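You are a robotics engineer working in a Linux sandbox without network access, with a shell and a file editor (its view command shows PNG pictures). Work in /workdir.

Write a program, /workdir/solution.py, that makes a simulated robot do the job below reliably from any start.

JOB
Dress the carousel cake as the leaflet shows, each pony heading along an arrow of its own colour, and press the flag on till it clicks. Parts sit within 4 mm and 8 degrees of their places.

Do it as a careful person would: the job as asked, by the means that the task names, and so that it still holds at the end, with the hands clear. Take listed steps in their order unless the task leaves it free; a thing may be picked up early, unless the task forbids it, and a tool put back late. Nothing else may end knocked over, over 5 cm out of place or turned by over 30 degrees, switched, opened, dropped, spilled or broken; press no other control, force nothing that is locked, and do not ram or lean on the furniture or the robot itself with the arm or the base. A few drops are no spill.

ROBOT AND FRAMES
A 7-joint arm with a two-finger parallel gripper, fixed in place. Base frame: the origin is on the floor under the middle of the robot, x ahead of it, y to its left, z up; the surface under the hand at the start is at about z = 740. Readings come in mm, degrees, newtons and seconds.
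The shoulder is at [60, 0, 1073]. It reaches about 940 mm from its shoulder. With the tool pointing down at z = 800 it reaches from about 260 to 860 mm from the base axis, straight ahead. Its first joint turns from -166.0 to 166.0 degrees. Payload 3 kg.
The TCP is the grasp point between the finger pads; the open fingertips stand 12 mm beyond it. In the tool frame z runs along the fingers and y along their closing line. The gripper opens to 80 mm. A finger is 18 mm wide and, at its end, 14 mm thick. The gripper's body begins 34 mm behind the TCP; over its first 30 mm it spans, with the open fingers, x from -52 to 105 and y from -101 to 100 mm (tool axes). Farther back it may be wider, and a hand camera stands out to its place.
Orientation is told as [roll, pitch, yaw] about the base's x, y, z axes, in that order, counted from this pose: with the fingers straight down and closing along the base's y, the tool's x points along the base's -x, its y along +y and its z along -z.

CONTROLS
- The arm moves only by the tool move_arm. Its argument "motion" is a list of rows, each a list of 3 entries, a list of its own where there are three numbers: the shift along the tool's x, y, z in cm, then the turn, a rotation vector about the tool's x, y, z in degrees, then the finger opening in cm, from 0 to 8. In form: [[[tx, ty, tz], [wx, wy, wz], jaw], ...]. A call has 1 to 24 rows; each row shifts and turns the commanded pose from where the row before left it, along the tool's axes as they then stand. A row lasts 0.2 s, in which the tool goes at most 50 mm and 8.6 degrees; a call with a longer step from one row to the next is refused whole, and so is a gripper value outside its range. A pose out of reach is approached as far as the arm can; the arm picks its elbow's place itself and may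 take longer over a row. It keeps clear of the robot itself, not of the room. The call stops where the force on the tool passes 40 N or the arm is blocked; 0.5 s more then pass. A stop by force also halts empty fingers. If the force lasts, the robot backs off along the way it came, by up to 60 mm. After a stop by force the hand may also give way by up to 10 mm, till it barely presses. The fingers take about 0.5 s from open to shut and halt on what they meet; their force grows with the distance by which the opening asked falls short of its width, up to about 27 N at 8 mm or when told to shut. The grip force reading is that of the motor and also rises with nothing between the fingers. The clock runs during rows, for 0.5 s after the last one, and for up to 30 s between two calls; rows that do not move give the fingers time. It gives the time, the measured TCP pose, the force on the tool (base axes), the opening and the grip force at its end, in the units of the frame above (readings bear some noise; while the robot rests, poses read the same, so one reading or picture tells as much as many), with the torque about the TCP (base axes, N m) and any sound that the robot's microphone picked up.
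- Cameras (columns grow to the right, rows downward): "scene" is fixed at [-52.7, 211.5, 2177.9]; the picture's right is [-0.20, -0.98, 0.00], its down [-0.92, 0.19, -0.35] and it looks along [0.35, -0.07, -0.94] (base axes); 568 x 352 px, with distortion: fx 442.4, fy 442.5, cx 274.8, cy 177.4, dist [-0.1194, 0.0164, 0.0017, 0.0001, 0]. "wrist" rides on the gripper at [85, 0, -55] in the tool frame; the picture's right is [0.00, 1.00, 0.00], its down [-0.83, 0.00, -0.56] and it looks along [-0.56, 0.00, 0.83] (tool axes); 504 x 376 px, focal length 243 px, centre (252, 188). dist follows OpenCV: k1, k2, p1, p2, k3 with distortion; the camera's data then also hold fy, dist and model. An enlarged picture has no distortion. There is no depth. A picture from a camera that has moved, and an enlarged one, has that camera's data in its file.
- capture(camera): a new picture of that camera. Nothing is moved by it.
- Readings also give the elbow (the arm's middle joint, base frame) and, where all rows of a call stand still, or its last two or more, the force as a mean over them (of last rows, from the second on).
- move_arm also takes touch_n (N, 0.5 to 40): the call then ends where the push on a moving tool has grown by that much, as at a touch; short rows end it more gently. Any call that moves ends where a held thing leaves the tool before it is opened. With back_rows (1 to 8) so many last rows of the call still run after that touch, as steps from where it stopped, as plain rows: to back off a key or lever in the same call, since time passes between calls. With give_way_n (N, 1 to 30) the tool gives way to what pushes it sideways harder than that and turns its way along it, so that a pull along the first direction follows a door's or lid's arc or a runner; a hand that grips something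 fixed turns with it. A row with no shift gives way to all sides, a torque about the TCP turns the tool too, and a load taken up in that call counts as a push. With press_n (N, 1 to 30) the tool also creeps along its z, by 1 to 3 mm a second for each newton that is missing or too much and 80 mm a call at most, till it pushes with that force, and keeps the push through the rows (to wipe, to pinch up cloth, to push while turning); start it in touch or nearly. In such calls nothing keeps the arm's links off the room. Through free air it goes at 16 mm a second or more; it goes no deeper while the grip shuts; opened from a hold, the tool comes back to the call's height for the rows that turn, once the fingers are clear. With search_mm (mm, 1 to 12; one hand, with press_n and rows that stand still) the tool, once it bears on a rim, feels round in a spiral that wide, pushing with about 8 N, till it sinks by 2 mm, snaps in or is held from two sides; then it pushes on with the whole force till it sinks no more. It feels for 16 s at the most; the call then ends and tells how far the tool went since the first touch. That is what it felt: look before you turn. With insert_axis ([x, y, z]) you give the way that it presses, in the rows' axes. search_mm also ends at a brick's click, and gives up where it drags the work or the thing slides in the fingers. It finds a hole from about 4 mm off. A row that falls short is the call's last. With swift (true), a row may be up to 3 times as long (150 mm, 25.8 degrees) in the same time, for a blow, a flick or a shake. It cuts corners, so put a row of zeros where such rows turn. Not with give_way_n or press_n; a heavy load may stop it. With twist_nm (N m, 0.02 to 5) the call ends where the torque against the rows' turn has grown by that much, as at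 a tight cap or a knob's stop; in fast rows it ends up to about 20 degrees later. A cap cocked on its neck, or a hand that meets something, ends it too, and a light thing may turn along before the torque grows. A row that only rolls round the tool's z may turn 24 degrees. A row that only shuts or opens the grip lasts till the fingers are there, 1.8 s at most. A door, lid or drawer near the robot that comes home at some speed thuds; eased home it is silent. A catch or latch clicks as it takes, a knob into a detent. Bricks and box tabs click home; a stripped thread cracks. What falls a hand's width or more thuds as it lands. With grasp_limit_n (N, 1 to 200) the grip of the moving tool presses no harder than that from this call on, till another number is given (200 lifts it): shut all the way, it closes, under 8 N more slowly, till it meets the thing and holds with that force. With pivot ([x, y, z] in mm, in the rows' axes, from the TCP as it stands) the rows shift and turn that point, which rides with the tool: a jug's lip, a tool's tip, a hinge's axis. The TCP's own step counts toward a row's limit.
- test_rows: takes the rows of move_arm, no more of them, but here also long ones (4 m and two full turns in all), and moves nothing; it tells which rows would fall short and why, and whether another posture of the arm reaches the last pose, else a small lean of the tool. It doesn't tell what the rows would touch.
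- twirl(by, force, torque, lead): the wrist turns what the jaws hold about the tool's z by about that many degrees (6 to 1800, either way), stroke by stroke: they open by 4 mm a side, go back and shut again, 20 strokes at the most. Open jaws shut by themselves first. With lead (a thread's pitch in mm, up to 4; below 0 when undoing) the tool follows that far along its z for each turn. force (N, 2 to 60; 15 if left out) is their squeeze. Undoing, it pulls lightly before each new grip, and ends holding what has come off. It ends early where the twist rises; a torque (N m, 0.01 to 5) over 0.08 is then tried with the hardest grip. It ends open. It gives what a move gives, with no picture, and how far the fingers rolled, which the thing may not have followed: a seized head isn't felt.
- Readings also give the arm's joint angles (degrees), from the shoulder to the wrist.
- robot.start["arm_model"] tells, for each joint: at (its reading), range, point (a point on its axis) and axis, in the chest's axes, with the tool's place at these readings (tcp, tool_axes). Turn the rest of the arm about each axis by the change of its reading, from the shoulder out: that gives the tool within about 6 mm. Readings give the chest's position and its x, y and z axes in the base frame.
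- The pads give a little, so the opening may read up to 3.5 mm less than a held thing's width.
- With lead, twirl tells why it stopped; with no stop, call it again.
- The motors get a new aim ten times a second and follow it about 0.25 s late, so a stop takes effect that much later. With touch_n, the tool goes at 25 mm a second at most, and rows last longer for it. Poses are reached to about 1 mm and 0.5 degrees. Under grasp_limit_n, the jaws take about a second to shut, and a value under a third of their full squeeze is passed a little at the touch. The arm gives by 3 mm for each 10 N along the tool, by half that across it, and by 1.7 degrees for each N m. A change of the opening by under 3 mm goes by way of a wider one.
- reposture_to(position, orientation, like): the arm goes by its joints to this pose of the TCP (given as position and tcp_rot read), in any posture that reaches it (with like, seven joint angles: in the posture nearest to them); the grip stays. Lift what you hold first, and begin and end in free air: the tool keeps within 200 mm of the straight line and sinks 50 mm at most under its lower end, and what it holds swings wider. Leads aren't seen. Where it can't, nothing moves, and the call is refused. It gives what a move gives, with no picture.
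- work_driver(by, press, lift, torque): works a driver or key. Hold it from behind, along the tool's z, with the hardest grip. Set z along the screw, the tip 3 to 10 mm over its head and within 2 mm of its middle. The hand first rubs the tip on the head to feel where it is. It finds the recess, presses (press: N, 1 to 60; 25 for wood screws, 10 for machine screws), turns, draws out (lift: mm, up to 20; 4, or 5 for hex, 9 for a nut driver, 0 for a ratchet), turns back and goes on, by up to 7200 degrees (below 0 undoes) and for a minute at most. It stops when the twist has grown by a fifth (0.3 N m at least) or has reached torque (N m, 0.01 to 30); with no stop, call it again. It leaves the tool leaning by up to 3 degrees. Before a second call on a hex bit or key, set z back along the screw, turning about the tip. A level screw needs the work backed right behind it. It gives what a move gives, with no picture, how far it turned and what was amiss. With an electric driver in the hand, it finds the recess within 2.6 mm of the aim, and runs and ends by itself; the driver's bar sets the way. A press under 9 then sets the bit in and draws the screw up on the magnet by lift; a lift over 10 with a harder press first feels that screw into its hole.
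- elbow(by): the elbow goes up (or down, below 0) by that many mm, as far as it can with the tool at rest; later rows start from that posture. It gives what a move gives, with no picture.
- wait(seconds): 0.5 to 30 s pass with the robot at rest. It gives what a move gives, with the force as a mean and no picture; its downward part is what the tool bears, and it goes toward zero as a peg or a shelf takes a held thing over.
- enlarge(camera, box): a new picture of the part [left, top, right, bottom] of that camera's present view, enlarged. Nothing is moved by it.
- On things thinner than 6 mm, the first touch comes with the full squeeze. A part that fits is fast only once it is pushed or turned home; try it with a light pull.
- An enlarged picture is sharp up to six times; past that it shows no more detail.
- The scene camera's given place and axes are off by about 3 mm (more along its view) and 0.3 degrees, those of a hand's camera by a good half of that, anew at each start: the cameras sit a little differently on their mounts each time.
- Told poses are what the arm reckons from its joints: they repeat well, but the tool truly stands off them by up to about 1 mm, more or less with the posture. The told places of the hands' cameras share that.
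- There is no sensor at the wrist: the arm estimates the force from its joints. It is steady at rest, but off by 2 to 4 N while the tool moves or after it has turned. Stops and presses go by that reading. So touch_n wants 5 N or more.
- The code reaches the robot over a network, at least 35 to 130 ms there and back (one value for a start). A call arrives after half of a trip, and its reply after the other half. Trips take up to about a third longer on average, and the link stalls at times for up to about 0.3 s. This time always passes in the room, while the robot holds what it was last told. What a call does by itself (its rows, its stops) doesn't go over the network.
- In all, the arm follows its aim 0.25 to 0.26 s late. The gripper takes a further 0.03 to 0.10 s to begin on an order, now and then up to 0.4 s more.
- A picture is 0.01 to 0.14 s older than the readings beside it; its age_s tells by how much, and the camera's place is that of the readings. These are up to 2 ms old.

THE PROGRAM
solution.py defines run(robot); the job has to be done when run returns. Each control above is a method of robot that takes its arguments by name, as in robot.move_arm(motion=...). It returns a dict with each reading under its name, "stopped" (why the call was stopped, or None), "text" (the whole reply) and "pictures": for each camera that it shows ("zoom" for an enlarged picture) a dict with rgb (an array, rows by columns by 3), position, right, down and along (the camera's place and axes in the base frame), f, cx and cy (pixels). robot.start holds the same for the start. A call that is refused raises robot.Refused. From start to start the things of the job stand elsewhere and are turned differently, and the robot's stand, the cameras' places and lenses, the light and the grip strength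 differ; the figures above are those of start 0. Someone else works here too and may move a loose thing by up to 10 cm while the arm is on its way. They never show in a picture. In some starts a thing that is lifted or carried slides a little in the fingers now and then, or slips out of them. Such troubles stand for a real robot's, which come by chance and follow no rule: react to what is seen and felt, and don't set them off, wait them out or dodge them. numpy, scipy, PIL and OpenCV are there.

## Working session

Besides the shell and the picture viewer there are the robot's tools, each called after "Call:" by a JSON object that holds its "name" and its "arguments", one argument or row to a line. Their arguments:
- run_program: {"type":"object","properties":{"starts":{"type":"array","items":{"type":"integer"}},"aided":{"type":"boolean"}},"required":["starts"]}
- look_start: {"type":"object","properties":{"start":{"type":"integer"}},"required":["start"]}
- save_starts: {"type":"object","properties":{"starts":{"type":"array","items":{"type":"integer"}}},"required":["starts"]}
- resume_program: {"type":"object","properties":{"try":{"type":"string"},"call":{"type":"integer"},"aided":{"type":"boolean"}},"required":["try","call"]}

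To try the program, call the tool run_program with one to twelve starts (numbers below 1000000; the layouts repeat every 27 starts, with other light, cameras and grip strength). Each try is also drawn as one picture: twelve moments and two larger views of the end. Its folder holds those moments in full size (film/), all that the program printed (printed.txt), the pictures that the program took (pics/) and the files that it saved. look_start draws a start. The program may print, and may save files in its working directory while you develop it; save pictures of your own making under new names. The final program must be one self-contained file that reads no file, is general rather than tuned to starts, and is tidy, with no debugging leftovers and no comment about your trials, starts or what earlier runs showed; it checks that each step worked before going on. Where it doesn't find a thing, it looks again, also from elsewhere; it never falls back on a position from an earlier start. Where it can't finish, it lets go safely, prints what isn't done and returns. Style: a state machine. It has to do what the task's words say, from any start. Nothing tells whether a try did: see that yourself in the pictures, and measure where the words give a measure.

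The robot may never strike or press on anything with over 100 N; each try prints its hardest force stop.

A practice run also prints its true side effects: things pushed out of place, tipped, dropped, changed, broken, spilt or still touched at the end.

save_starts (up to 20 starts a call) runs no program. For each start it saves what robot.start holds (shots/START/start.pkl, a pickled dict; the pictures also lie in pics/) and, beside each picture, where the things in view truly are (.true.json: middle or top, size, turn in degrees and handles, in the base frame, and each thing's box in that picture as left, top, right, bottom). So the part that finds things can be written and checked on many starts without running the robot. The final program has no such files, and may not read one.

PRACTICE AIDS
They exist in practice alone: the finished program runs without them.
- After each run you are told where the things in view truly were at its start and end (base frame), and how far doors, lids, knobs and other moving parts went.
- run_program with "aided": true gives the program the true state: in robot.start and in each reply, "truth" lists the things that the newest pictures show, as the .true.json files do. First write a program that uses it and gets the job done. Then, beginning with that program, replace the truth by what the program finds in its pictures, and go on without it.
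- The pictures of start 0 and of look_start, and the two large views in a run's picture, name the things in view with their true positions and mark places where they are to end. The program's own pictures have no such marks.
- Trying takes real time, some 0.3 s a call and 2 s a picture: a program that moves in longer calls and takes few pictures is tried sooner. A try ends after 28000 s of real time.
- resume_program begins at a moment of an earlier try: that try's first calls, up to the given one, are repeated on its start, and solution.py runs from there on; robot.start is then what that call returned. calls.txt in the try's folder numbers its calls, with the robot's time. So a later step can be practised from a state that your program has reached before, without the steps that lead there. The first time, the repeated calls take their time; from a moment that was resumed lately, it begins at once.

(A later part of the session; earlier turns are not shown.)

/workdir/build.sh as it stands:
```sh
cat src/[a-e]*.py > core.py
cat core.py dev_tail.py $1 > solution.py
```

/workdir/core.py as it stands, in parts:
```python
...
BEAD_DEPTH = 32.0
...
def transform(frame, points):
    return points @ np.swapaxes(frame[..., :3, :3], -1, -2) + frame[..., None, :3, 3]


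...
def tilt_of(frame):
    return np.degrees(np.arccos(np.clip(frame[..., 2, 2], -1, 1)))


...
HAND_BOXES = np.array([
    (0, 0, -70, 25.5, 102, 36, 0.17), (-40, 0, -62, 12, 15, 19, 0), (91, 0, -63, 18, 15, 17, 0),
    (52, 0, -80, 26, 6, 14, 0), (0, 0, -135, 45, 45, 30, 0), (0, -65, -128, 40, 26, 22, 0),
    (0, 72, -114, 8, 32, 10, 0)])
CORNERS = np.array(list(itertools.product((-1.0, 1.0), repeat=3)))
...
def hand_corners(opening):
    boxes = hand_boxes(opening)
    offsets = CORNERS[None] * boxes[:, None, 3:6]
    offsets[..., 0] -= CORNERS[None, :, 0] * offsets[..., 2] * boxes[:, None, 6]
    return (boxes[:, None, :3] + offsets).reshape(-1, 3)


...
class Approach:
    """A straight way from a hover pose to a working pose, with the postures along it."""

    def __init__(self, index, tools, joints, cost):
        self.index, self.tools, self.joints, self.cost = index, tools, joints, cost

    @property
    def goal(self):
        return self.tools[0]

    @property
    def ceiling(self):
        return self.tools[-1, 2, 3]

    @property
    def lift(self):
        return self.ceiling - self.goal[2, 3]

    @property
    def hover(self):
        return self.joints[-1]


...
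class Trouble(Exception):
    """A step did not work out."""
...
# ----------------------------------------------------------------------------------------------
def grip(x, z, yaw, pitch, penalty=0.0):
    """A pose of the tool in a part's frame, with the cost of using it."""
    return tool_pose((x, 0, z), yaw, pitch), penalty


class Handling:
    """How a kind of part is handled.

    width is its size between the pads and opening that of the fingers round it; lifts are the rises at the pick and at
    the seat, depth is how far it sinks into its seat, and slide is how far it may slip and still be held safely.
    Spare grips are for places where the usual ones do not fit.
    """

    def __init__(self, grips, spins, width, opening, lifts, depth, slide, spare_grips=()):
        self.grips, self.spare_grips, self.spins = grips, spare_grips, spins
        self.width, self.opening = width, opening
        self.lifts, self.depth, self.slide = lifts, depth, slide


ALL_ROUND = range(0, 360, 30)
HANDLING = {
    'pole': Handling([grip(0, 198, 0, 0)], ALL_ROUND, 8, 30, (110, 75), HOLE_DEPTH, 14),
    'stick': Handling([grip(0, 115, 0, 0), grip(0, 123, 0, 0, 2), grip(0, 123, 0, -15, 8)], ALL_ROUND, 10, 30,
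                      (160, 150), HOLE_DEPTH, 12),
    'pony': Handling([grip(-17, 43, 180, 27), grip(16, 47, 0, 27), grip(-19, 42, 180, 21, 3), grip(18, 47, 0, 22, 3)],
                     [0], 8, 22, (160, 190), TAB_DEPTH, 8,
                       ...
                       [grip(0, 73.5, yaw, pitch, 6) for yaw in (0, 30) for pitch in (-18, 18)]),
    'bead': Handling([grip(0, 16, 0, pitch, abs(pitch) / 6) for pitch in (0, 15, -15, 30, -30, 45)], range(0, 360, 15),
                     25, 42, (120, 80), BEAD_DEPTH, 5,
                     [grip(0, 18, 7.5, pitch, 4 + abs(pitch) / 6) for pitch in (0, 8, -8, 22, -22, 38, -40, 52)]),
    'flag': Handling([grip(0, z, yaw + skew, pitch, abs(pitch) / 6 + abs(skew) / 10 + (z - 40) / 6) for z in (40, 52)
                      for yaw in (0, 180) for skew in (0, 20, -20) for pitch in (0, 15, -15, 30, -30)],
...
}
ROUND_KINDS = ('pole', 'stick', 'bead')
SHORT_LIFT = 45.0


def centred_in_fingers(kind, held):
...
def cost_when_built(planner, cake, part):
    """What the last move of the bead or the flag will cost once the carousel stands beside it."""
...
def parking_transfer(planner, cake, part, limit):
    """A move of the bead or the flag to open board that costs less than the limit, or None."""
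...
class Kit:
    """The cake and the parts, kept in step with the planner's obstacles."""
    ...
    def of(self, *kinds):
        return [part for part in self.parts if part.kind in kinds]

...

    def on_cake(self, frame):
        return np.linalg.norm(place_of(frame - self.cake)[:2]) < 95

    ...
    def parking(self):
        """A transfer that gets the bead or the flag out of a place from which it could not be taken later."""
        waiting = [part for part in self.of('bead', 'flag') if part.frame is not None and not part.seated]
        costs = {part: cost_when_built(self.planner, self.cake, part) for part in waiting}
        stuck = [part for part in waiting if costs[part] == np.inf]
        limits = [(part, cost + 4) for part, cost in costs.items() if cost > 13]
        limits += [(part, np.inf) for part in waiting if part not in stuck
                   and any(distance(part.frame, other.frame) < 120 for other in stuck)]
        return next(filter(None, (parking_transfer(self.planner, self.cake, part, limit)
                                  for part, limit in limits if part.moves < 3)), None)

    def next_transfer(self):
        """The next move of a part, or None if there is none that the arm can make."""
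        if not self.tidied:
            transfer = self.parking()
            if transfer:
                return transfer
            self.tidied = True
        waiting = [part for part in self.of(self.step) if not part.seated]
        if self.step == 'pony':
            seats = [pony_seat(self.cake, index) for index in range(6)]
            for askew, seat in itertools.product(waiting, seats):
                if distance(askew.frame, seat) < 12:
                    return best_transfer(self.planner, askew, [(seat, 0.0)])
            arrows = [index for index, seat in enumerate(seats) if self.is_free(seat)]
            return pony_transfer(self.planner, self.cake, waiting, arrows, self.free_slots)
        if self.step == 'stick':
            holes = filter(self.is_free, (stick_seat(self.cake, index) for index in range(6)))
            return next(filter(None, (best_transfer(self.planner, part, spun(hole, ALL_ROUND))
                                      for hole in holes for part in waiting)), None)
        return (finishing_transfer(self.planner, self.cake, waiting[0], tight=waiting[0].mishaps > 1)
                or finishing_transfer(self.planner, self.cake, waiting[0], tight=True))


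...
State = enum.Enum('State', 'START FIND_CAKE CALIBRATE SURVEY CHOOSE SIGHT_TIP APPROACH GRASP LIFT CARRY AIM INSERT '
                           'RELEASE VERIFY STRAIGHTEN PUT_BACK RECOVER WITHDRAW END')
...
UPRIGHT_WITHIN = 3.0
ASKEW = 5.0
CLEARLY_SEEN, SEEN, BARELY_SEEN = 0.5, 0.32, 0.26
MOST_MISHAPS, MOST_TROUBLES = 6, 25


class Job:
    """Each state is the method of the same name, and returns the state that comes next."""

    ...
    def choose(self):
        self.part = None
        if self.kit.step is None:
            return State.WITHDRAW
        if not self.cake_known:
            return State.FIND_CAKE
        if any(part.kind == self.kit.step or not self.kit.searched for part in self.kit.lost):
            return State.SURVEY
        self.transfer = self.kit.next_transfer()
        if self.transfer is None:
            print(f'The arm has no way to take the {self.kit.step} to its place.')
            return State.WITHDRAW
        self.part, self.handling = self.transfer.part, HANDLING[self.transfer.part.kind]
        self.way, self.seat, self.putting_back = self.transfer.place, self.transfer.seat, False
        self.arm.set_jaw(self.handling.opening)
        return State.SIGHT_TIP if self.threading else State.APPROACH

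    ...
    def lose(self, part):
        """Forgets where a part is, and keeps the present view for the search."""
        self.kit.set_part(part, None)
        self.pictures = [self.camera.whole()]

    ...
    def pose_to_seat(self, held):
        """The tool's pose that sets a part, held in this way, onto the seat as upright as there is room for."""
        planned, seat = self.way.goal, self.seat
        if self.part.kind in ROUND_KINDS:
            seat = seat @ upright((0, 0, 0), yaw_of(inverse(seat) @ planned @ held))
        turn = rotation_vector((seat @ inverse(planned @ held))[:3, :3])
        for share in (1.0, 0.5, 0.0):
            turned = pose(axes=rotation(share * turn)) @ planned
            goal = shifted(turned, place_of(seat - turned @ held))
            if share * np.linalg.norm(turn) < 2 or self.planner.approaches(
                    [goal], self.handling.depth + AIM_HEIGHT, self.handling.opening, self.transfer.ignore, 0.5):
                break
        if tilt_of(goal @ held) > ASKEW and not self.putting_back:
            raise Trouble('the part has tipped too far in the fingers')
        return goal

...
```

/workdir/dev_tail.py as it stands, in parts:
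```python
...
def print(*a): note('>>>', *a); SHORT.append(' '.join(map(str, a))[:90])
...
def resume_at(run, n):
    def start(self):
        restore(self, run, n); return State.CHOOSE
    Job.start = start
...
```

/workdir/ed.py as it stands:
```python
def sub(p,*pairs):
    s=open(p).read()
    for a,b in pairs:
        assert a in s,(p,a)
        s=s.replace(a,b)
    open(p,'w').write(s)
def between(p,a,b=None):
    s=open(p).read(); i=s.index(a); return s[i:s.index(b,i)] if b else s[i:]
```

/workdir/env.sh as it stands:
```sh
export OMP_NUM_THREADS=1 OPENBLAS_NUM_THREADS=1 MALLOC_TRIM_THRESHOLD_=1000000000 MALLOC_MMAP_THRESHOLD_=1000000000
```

View /workdir/pics/s.png

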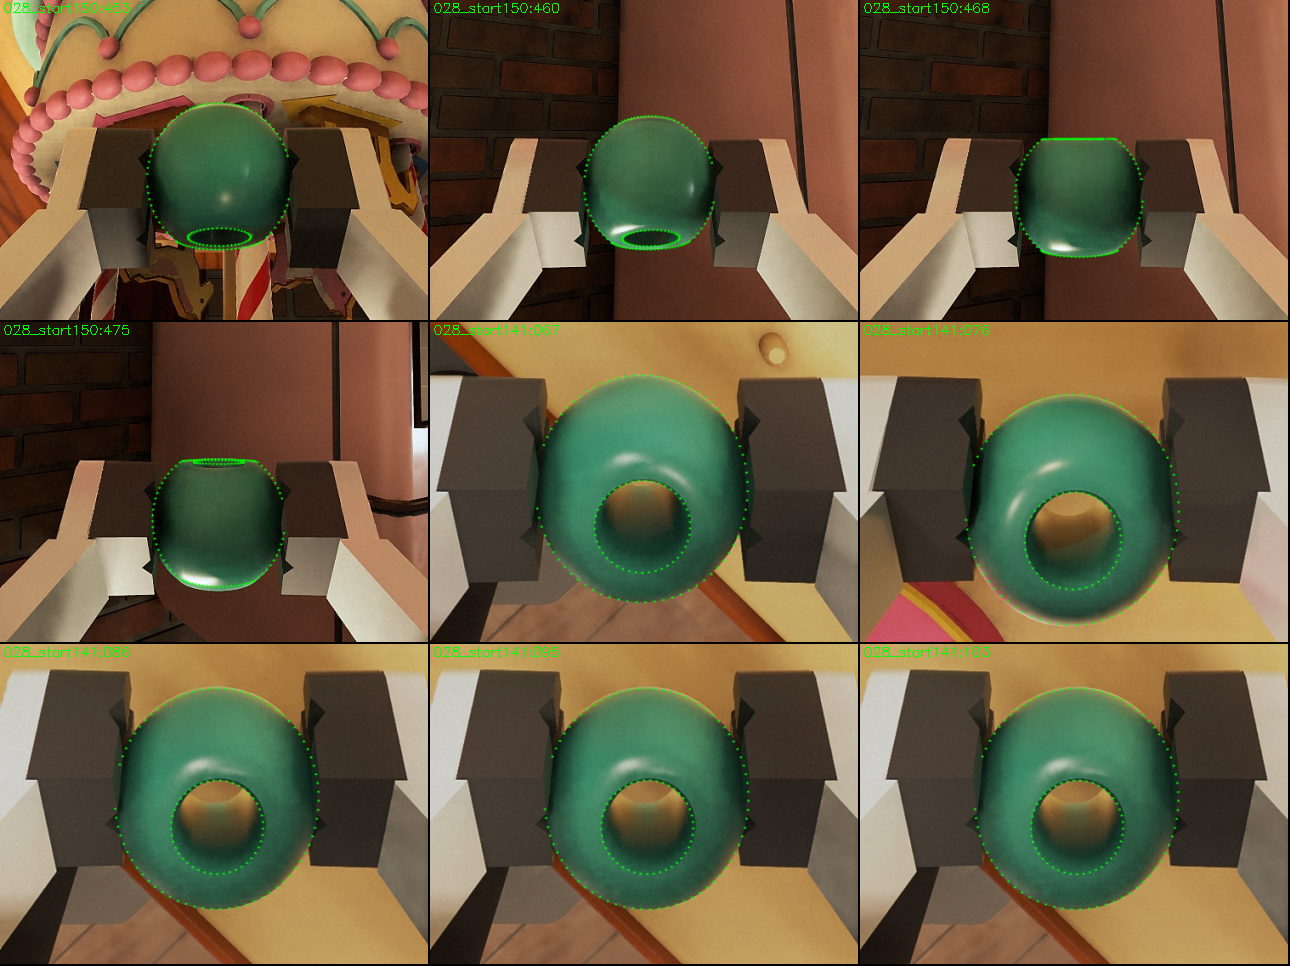

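```bash
cd /workdir; . ./env.sh; cat > /tmp/e.py <<'E'
from ed import *
sub('src/e1_transfers.py',
('''    'bead': Handling([grip(0, 16, 0, pitch, abs(pitch) / 6) for pitch in (0, 15, -15, 30, -30, 45)], range(0, 360, 15),
                     25, 42, (120, 80), BEAD_DEPTH, 5,
                     [grip(0, 18, 7.5, pitch, 4 + abs(pitch) / 6) for pitch in (0, 8, -8, 22, -22, 38, -40, 52)]),
''','''    'bead': Handling([grip(0, 16 + min(abs(pitch) / 15, 2), 0, pitch, abs(pitch) / 6)
                      for pitch in (0, 15, -15, 30, -30, 45)],
                     range(0, 360, 15), 25, 42, (120, 80), BEAD_DEPTH, 5,
                     [grip(0, 18, 7.5, pitch, 4 + abs(pitch) / 6) for pitch in (0, 8, -8, 22, -22, 38, -40, 52)], 15),
'''),
('''    the seat, depth is how far it sinks into its seat, and slide is how far it may slip and still be held safely.
    Spare grips are for places where the usual ones do not fit.
''','''    the seat, depth is how far it sinks into its seat, and slide is how far it may slip and still be held safely.
    Spare grips are for places where the usual ones do not fit; tilt is the most from which the part rights itself.
'''),
("slide, spare_grips=()):","slide, spare_grips=(), tilt=ASKEW):"),
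("self.lifts, self.depth, self.slide = lifts, depth, slide","self.lifts, self.depth, self.slide, self.tilt = lifts, depth, slide, tilt"),
('''def grip(x, z, yaw, pitch, penalty=0.0):''','''ASKEW = 5.0
SHORT_LIFT = 45.0
ALL_ROUND = range(0, 360, 30)
ROUND_KINDS = ('pole', 'stick', 'bead')


def grip(x, z, yaw, pitch, penalty=0.0):'''),
('''ALL_ROUND = range(0, 360, 30)
HANDLING''','HANDLING'),
('''}
ROUND_KINDS = ('pole', 'stick', 'bead')
SHORT_LIFT = 45.0
''','}\n'))
sub('src/e3_job.py',('ASKEW = 5.0\n',''),("if tilt_of(goal @ held) > ASKEW and","if tilt_of(goal @ held) > self.handling.tilt and"))
E
python /tmp/e.py; sh build.sh; awk 'length>120{print FILENAME": "FNR": "length}' core.py; cat simplan.py; python - <<'E'
from core import *
for k,h in HANDLING.items():
    lows=[transform(t,hand_corners(h.opening))[:,2].min() for t,_ in [*h.grips,*h.spare_grips]]
    print(k,round(min(lows),1))
E
```

```text
from core import *
import pickle,json,glob,sys,time
START=pickle.load(open('shots/0/start.pkl','rb'))
def layout(s):
    T=[t for f in ('scene',) for t in json.load(open(f'shots/{s}/pics/000_{f}.true.json'))['things']]
    c=[t for t in T if t['name']=='iced cake'][0]; cake=upright((*c['centre'][:2],752),c['yaw']+90)
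    T0=json.load(open('shots/0/pics/000_scene.true.json'))['things']; c0=upright((415,125,752),0); P=[]
    for t in T0:
        lab=[l for l in ('pink pony','blue pony','yellow pony','stick','pole') if l in t['name']]
        if lab: P.append((lab[0],cake@inverse(c0)@upright((*t['centre'][:2],752),t['yaw'])))
    return cake,P
def build(cake,board,P):
    pl=Planner(START); kit=Kit(pl); kit.set_board(board); kit.set_cake(cake); pl.surveyed=True
    for lab,f in P: kit.found([p for p in kit.lost if p.label==lab][0],f)
    return kit
def from_survey(r):
    S=pickle.load(open(r+'/survey.pkl','rb'))
    return build(S['cake'],S['board'],[(n.rstrip('0123456789 '),f) for n,f in S['parts'].items()])
def random_kit(seed):
    g=np.random.default_rng(seed); cake,P=layout(seed%27)
    can=np.array([g.uniform(-56,44),g.uniform(-410,-310),0]); 
    def spot(others):
        while True:
            p=np.array([g.uniform(-147,130),g.uniform(-280,-100),0.])
            if g.random()<.15: p=np.array([g.uniform(160,175),g.uniform(-25,95),-12.])
            if np.hypot(*p[:2])>148 and np.linalg.norm(p-can)>110 and np.abs(p[:2]-(87,-182)).max()>38 and all(np.hypot(p[0]-x,p[1]+182)>19 for x in (-9,-89)) and all(np.linalg.norm(p-o)>44 for o in others): return p
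    b=spot([]); f=spot([b])
    P+=[('canopy',cake@upright(can,g.uniform(0,360))),('bead',cake@upright(b)),('flag',cake@upright(f,g.uniform(0,360)))]
    return build(cake,cake@pose((-3.7,-1,0)),P)
def describe(kit): return ' '.join(f"{p.name}{np.round(place_of(inverse(kit.cake)@p.frame))[:2].astype(int)}"+(f'/{yaw_of(inverse(kit.cake)@p.frame):.0f}' if p.kind=='flag' else '') for p in kit.of('bead','flag'))
def simulate(kit,quick=True):
    pl=kit.planner; K=pl.kinematics; out=[describe(kit),'|']; ok=True
    q=pl.approaches([tool_pose(place_of(kit.cake)+UP*400,yaw_of(kit.cake))],0,80)[0].hover
    for n in range(40):
        if kit.step is None: break
        if quick and kit.tidied and kit.step in ('pony','stick'):
            for i,p in enumerate(kit.of(kit.step)): kit.set_part(p,(pony_seat if p.kind=='pony' else stick_seat)(kit.cake,i)); p.seated=True
            continue
        if quick and kit.step=='pony':
            t=kit.parking()
            if t is None: kit.tidied=True; continue
        else: t=kit.next_transfer()
        if t is None: out.append(f'NONE {kit.step}'); ok=False; break
        p=t.part; h=HANDLING[p.kind]; r0=True
        if p.kind in LOOSE_KINDS and kit.on_cake(t.seat): r0=pl.route(q,t.place.hover,h.opening,None); q=t.place.hover
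        r1=pl.route(q,t.pick.hover,h.opening,None); del pl.things[p.name]
        r2=pl.route(t.pick.hover,t.place.hover,h.width,placed(inverse(t.pick.goal)@p.frame,SHAPES[p.kind]))
        q=t.place.hover; kit.set_part(p,t.seat); p.seated=kit.on_cake(t.seat); p.moves+=1
        if p.kind=='pole': kit.tidied=False
        good=bool(r0 and r1 and r2); ok&=good
        if p.kind not in ('stick','pony') or not p.seated or not good or t.cost>20: out.append(f"{'' if p.seated else 'park-'}{p.kind}:{t.cost:.0f}"+('' if good else f'!ROUTE{int(bool(r0))}{int(bool(r1))}{int(bool(r2))}'))
    return ok,' '.join(out)
if __name__=='__main__':
    quick=sys.argv[1]=='q'
    for a in sys.argv[2:]:
        t=time.time(); kit=random_kit(int(a)) if a.isdigit() else from_survey('runs/'+a)
        ok,s=simulate(kit,quick); print('ok  ' if ok else 'FAIL',a,s,f'{time.time()-t:.0f}s',flush=True)
pole 186.0
stick 103.0
pony 26.0
canopy 59.3
bead -16.8
flag 25.1
```

```bash
cd /workdir; . ./env.sh; sh build.sh; cp core.py solution.py
python - <<'E'
from core import *
h=HANDLING['bead']
for t,_ in [*h.grips,*h.spare_grips]:
    c=transform(t,hand_corners(h.opening)); n=len(HAND_BOXES)*len(CORNERS)
    print('pitch',round(180-tilt_of(t)),'z',t[2,3],'fingers',round(c[n:,2].min(),1),'body',round(c[:n,2].min(),1))
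E
ls -d runs/02[569]_* | sed 's/runs\///' > /tmp/names.txt
(timeout 550 python simplan.py q $(sed -n '1~2p' /tmp/names.txt) > /tmp/s1.txt 2>&1 &
timeout 550 python simplan.py q $(sed -n '2~2p' /tmp/names.txt) > /tmp/s2.txt 2>&1; wait); cat /tmp/s1.txt /tmp/s2.txt | cut -c1-150
```

```text
pitch 0 z 16.0 fingers 4.0 body 50.0
pitch 15 z 17.0 fingers 3.1 body 44.8
pitch 15 z 17.0 fingers 3.1 body 33.2
pitch 30 z 18.0 fingers 3.1 body 29.2
pitch 30 z 18.0 fingers 3.1 body 3.3
pitch 45 z 18.0 fingers 3.2 body 11.6
pitch 0 z 18.0 fingers 6.0 body 52.0
pitch 8 z 18.0 fingers 4.9 body 49.0
pitch 8 z 18.0 fingers 4.9 body 48.4
pitch 22 z 18.0 fingers 3.5 body 38.4
pitch 22 z 18.0 fingers 3.5 body 19.8
pitch 38 z 18.0 fingers 3.0 body 19.9
pitch 40 z 18.0 fingers 3.0 body -16.8
pitch 52 z 18.0 fingers 3.5 body 3.5
ok   025_start34 bead[-135 -240] flag[  18 -231]/84 | pole:0 canopy:1 bead:8 flag:5 15s
ok   025_start36 bead[ -80 -264] flag[ -73 -344]/-92 | pole:0 canopy:1 bead:2 flag:1 13s
ok   025_start39 bead[-110 -275] flag[ -63 -183]/113 | pole:0 canopy:1 bead:2 flag:2 8s
ok   025_start41 bead[   8 -156] flag[  30 -207]/161 | park-bead:16 pole:0 canopy:1 bead:1 flag:4 18s
ok   025_start58 bead[174  57] flag[151  -4]/12 | pole:0 canopy:1 bead:8 flag:12 5s
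ok   025_start73 bead[ 125 -160] flag[ -25 -158]/-36 | pole:0 park-bead:8 canopy:1 bead:1 flag:8 12s
ok   026_start112 bead[174  57] flag[151  -4]/12 | pole:0 canopy:1 bead:8 flag:12 5s
ok   026_start114 bead[ -99 -140] flag[   6 -208]/-139 | pole:0 canopy:1 bead:13 flag:3 11s
ok   026_start117 bead[ -78 -264] flag[ -73 -344]/-91 | pole:0 canopy:1 bead:2 flag:1 13s
ok   026_start124 bead[169  91] flag[  16 -192]/-159 | pole:0 canopy:1 bead:8 flag:8 8s
ok   026_start130 bead[-123 -261] flag[-139 -211]/95 | pole:0 canopy:1 bead:5 flag:9 8s
ok   026_start132 bead[ -52 -187] flag[-110 -260]/-154 | pole:0 canopy:1 bead:2 flag:1 9s
ok   029_start141 bead[ -98 -141] flag[   6 -208]/-140 | pole:0 canopy:1 bead:13 flag:3 8s
FAIL 025_start35 bead[-144 -209] flag[  30 -199]/40 | pole:0 canopy:1 NONE bead 7s
ok   025_start38 bead[-130 -147] flag[  13 -180]/70 | pole:0 canopy:1 bead:2 flag:7 14s
ok   025_start40 bead[   9 -204] flag[ -44 -173]/159 | park-flag:12 pole:0 canopy:1 bead:4 flag:3 16s
ok   025_start57 bead[ 127 -211] flag[-110 -143]/-98 | park-flag:25 pole:1 canopy:2 bead:6 flag:8 7s
ok   025_start72 bead[-108 -209] flag[-103 -281]/83 | pole:0 canopy:1 bead:4 flag:3 9s
ok   025_start79 bead[  -1 -152] flag[ -45 -166]/168 | park-flag:20 pole:1 park-bead:11 canopy:2 bead:4 flag:7 28s
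ok   026_start113 bead[-133 -213] flag[ -64 -202]/-9 | pole:0 canopy:1 bead:6 flag:5 11s
ok   026_start116 bead[-143 -208] flag[  30 -198]/39 | pole:0 canopy:1 bead:7 flag:5 11s
ok   026_start123 bead[  11 -148] flag[-100 -225]/-118 | pole:0 canopy:1 bead:12 flag:2 10s
ok   026_start125 bead[-142 -215] flag[-122 -306]/24 | pole:0 canopy:1 bead:7 flag:6 10s
ok   026_start131 bead[ -67 -169] flag[  80 -260]/-24 | pole:0 canopy:1 bead:3 flag:2 10s
ok   026_start134 bead[ -39 -199] flag[ -60 -161]/31 | pole:0 canopy:1 bead:11 flag:5 6s
ok   029_start150 bead[  11 -148] flag[-100 -225]/-115 | pole:0 canopy:1 bead:12 flag:2 8s
```

```bash
cd /workdir; . ./env.sh; cat > /tmp/e.py <<'E'
from ed import *
sub('src/e3_job.py',
('''        if self.transfer is None:
            print(f'The arm has no way to take the {self.kit.step} to its place.')
            return State.WITHDRAW
''','''        if self.transfer is None:
            self.part = self.kit.waiting[0]
            self.part.mishaps += MOST_MISHAPS // 2
            self.lose(self.part)
            raise Trouble('the arm has no way to take the part to its place')
'''))
sub('src/e2_kit.py',
('''    def on_cake(self, frame):
''','''    @property
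    def waiting(self):
        return [part for part in self.of(self.step) if not part.seated]

    def on_cake(self, frame):
'''),
('''        waiting = [part for part in self.of(self.step) if not part.seated]
        if self.step == 'pony':''','''        waiting = self.waiting
        if self.step == 'pony':'''),
('''        waiting = [part for part in self.of('bead', 'flag') if part.frame is not None and not part.seated]
        costs = {part: cost_when_built(self.planner, self.cake, part) for part in waiting}
        stuck = [part for part in waiting if costs[part] == np.inf]
''','''        loose = [part for part in self.of('bead', 'flag') if part.frame is not None and not part.seated]
        costs = {part: cost_when_built(self.planner, self.cake, part) for part in loose}
        stuck = [part for part in loose if costs[part] == np.inf]
'''),
("for part in waiting if part not in stuck","for part in loose if part not in stuck"))
E
python /tmp/e.py; sh build.sh; grep -n "def recover" -A12 core.py; grep -n "def lose" -A6 core.py
```

```text
2093:    def recover(self):
2094-        self.arm.leave_column()
2095-        if self.part:
2096-            self.part.mishaps += 1
2097-        if self.arm.holding and not self.putting_back:
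2098-            return State.PUT_BACK
2099-        if self.arm.holding:
2100-            self.let_go()
2101-        return State.WITHDRAW if self.part and self.part.mishaps > MOST_MISHAPS else State.CHOOSE
2102-
2103-    def let_go(self):
2104-        """Lowers the held part onto whatever is under it and opens the fingers."""
2105-        arm = self.arm
1904:    def lose(self, part):
1905-        """Forgets where a part is, and keeps the present view for the search."""
1906-        self.kit.set_part(part, None)
1907-        self.pictures = [self.camera.whole()]
1908-
1909-    def check_loose_parts(self):
1910-        """Makes sure that the loose parts in view have not been moved."""
```

```bash
cd /workdir; . ./env.sh; cat > hk3.py <<'E'

resume_at('029_start141', 35)
_next = Kit.next_transfer; CALLS = []
def _fake(self):
    CALLS.append(1)
    if len(CALLS) == 1: return parking_transfer(self.planner, self.cake, self.of('bead')[0], 20)
    return None if len(CALLS) == 2 else _next(self)
Kit.next_transfer = _fake
def HOOK(job, name):
    if name == 'verify' and job.part.kind == 'pole' and job.part.seated: return State.END
E
sh build.sh hk3.py
```

```text
(no output)
```

Call:
{"name": "resume_program", "arguments": {
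  "try": "029_start141",
  "call": 35
}}

```text
start 141: the program ran to its end; ended at 214 s after 122 calls; force stops 0; side effects: none; picture: runs/031_start141/film.png
truly, at the start (base frame, mm): iced cake middle [465.0, 225.0, 791.0], turned -90.0 degrees; pink pony biscuit middle [380.0, 610.0, 782.0], turned -90.0 degrees; blue pony biscuit middle [460.0, 523.0, 782.0], turned -90.0 degrees; yellow pony biscuit middle [540.0, 610.0, 782.0], turned 90.0 degrees; pink pony biscuit middle [540.0, 523.0, 782.0], turned 90.0 degrees; blue pony biscuit middle [460.0, 610.0, 782.0], turned -90.0 degrees; yellow pony biscuit middle [380.0, 523.0, 782.0], turned -90.0 degrees; candy stick middle [380.0, 450.0, 819.0], turned -90.0 degrees; candy stick middle [460.0, 450.0, 819.0], turned -90.0 degrees; candy stick middle [540.0, 450.0, 819.0], turned -90.0 degrees; candy stick middle [380.0, 395.0, 819.0], turned -90.0 degrees; candy stick middle [460.0, 395.0, 819.0], turned -90.0 degrees; candy stick middle [540.0, 395.0, 819.0], turned -90.0 degrees; centre pole middle [552.0, 43.0, 863.0], turned -90.0 degrees; striped canopy middle [475.0, -151.0, 788.0], turned -5.0 degrees; wooden bead middle [367.0, 84.0, 762.0], turned 177.0 degrees
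truly, at the end (base frame, mm): iced cake middle [465.0, 225.0, 791.0], turned -90.0 degrees; pink pony biscuit middle [380.0, 610.0, 782.0], turned -90.0 degrees; blue pony biscuit middle [460.0, 523.0, 782.0], turned -90.0 degrees; yellow pony biscuit middle [540.0, 610.0, 782.0], turned 90.0 degrees; pink pony biscuit middle [540.0, 523.0, 782.0], turned 90.0 degrees; blue pony biscuit middle [460.0, 610.0, 782.0], turned -90.0 degrees; yellow pony biscuit middle [380.0, 523.0, 782.0], turned -90.0 degrees; candy stick middle [380.0, 450.0, 819.0], turned -90.0 degrees; candy stick middle [460.0, 450.0, 819.0], turned -90.0 degrees; candy stick middle [540.0, 450.0, 819.0], turned -90.0 degrees; candy stick middle [380.0, 395.0, 819.0], turned -90.0 degrees; candy stick middle [460.0, 395.0, 819.0], turned -90.0 degrees; candy stick middle [540.0, 395.0, 819.0], turned -90.0 degrees; centre pole middle [465.0, 225.0, 915.0], turned -59.0 degrees; striped canopy middle [475.0, -151.0, 788.0], turned -5.0 degrees; wooden bead middle [351.0, -61.0, 762.0], turned -111.0 degrees
park bead | CHOOSE, pole: the arm has no way to take the part to its place | LIFT, pole: the part has slid too far to be carried | Not done: canopy, stick, stick, stick, stick, stick, stick, blue pony, blue pony, pink pon [246s 231MB]
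```

```bash
cd /workdir; . ./env.sh; sh build.sh; cp core.py solution.py; python -c "import solution"; awk 'length>120' solution.py; grep -c "HOOK\|pickle\|open(" solution.py; md5sum solution.py
```

```text
0
b669e857764fe7f88d6e627ebaaee48a  solution.py
```

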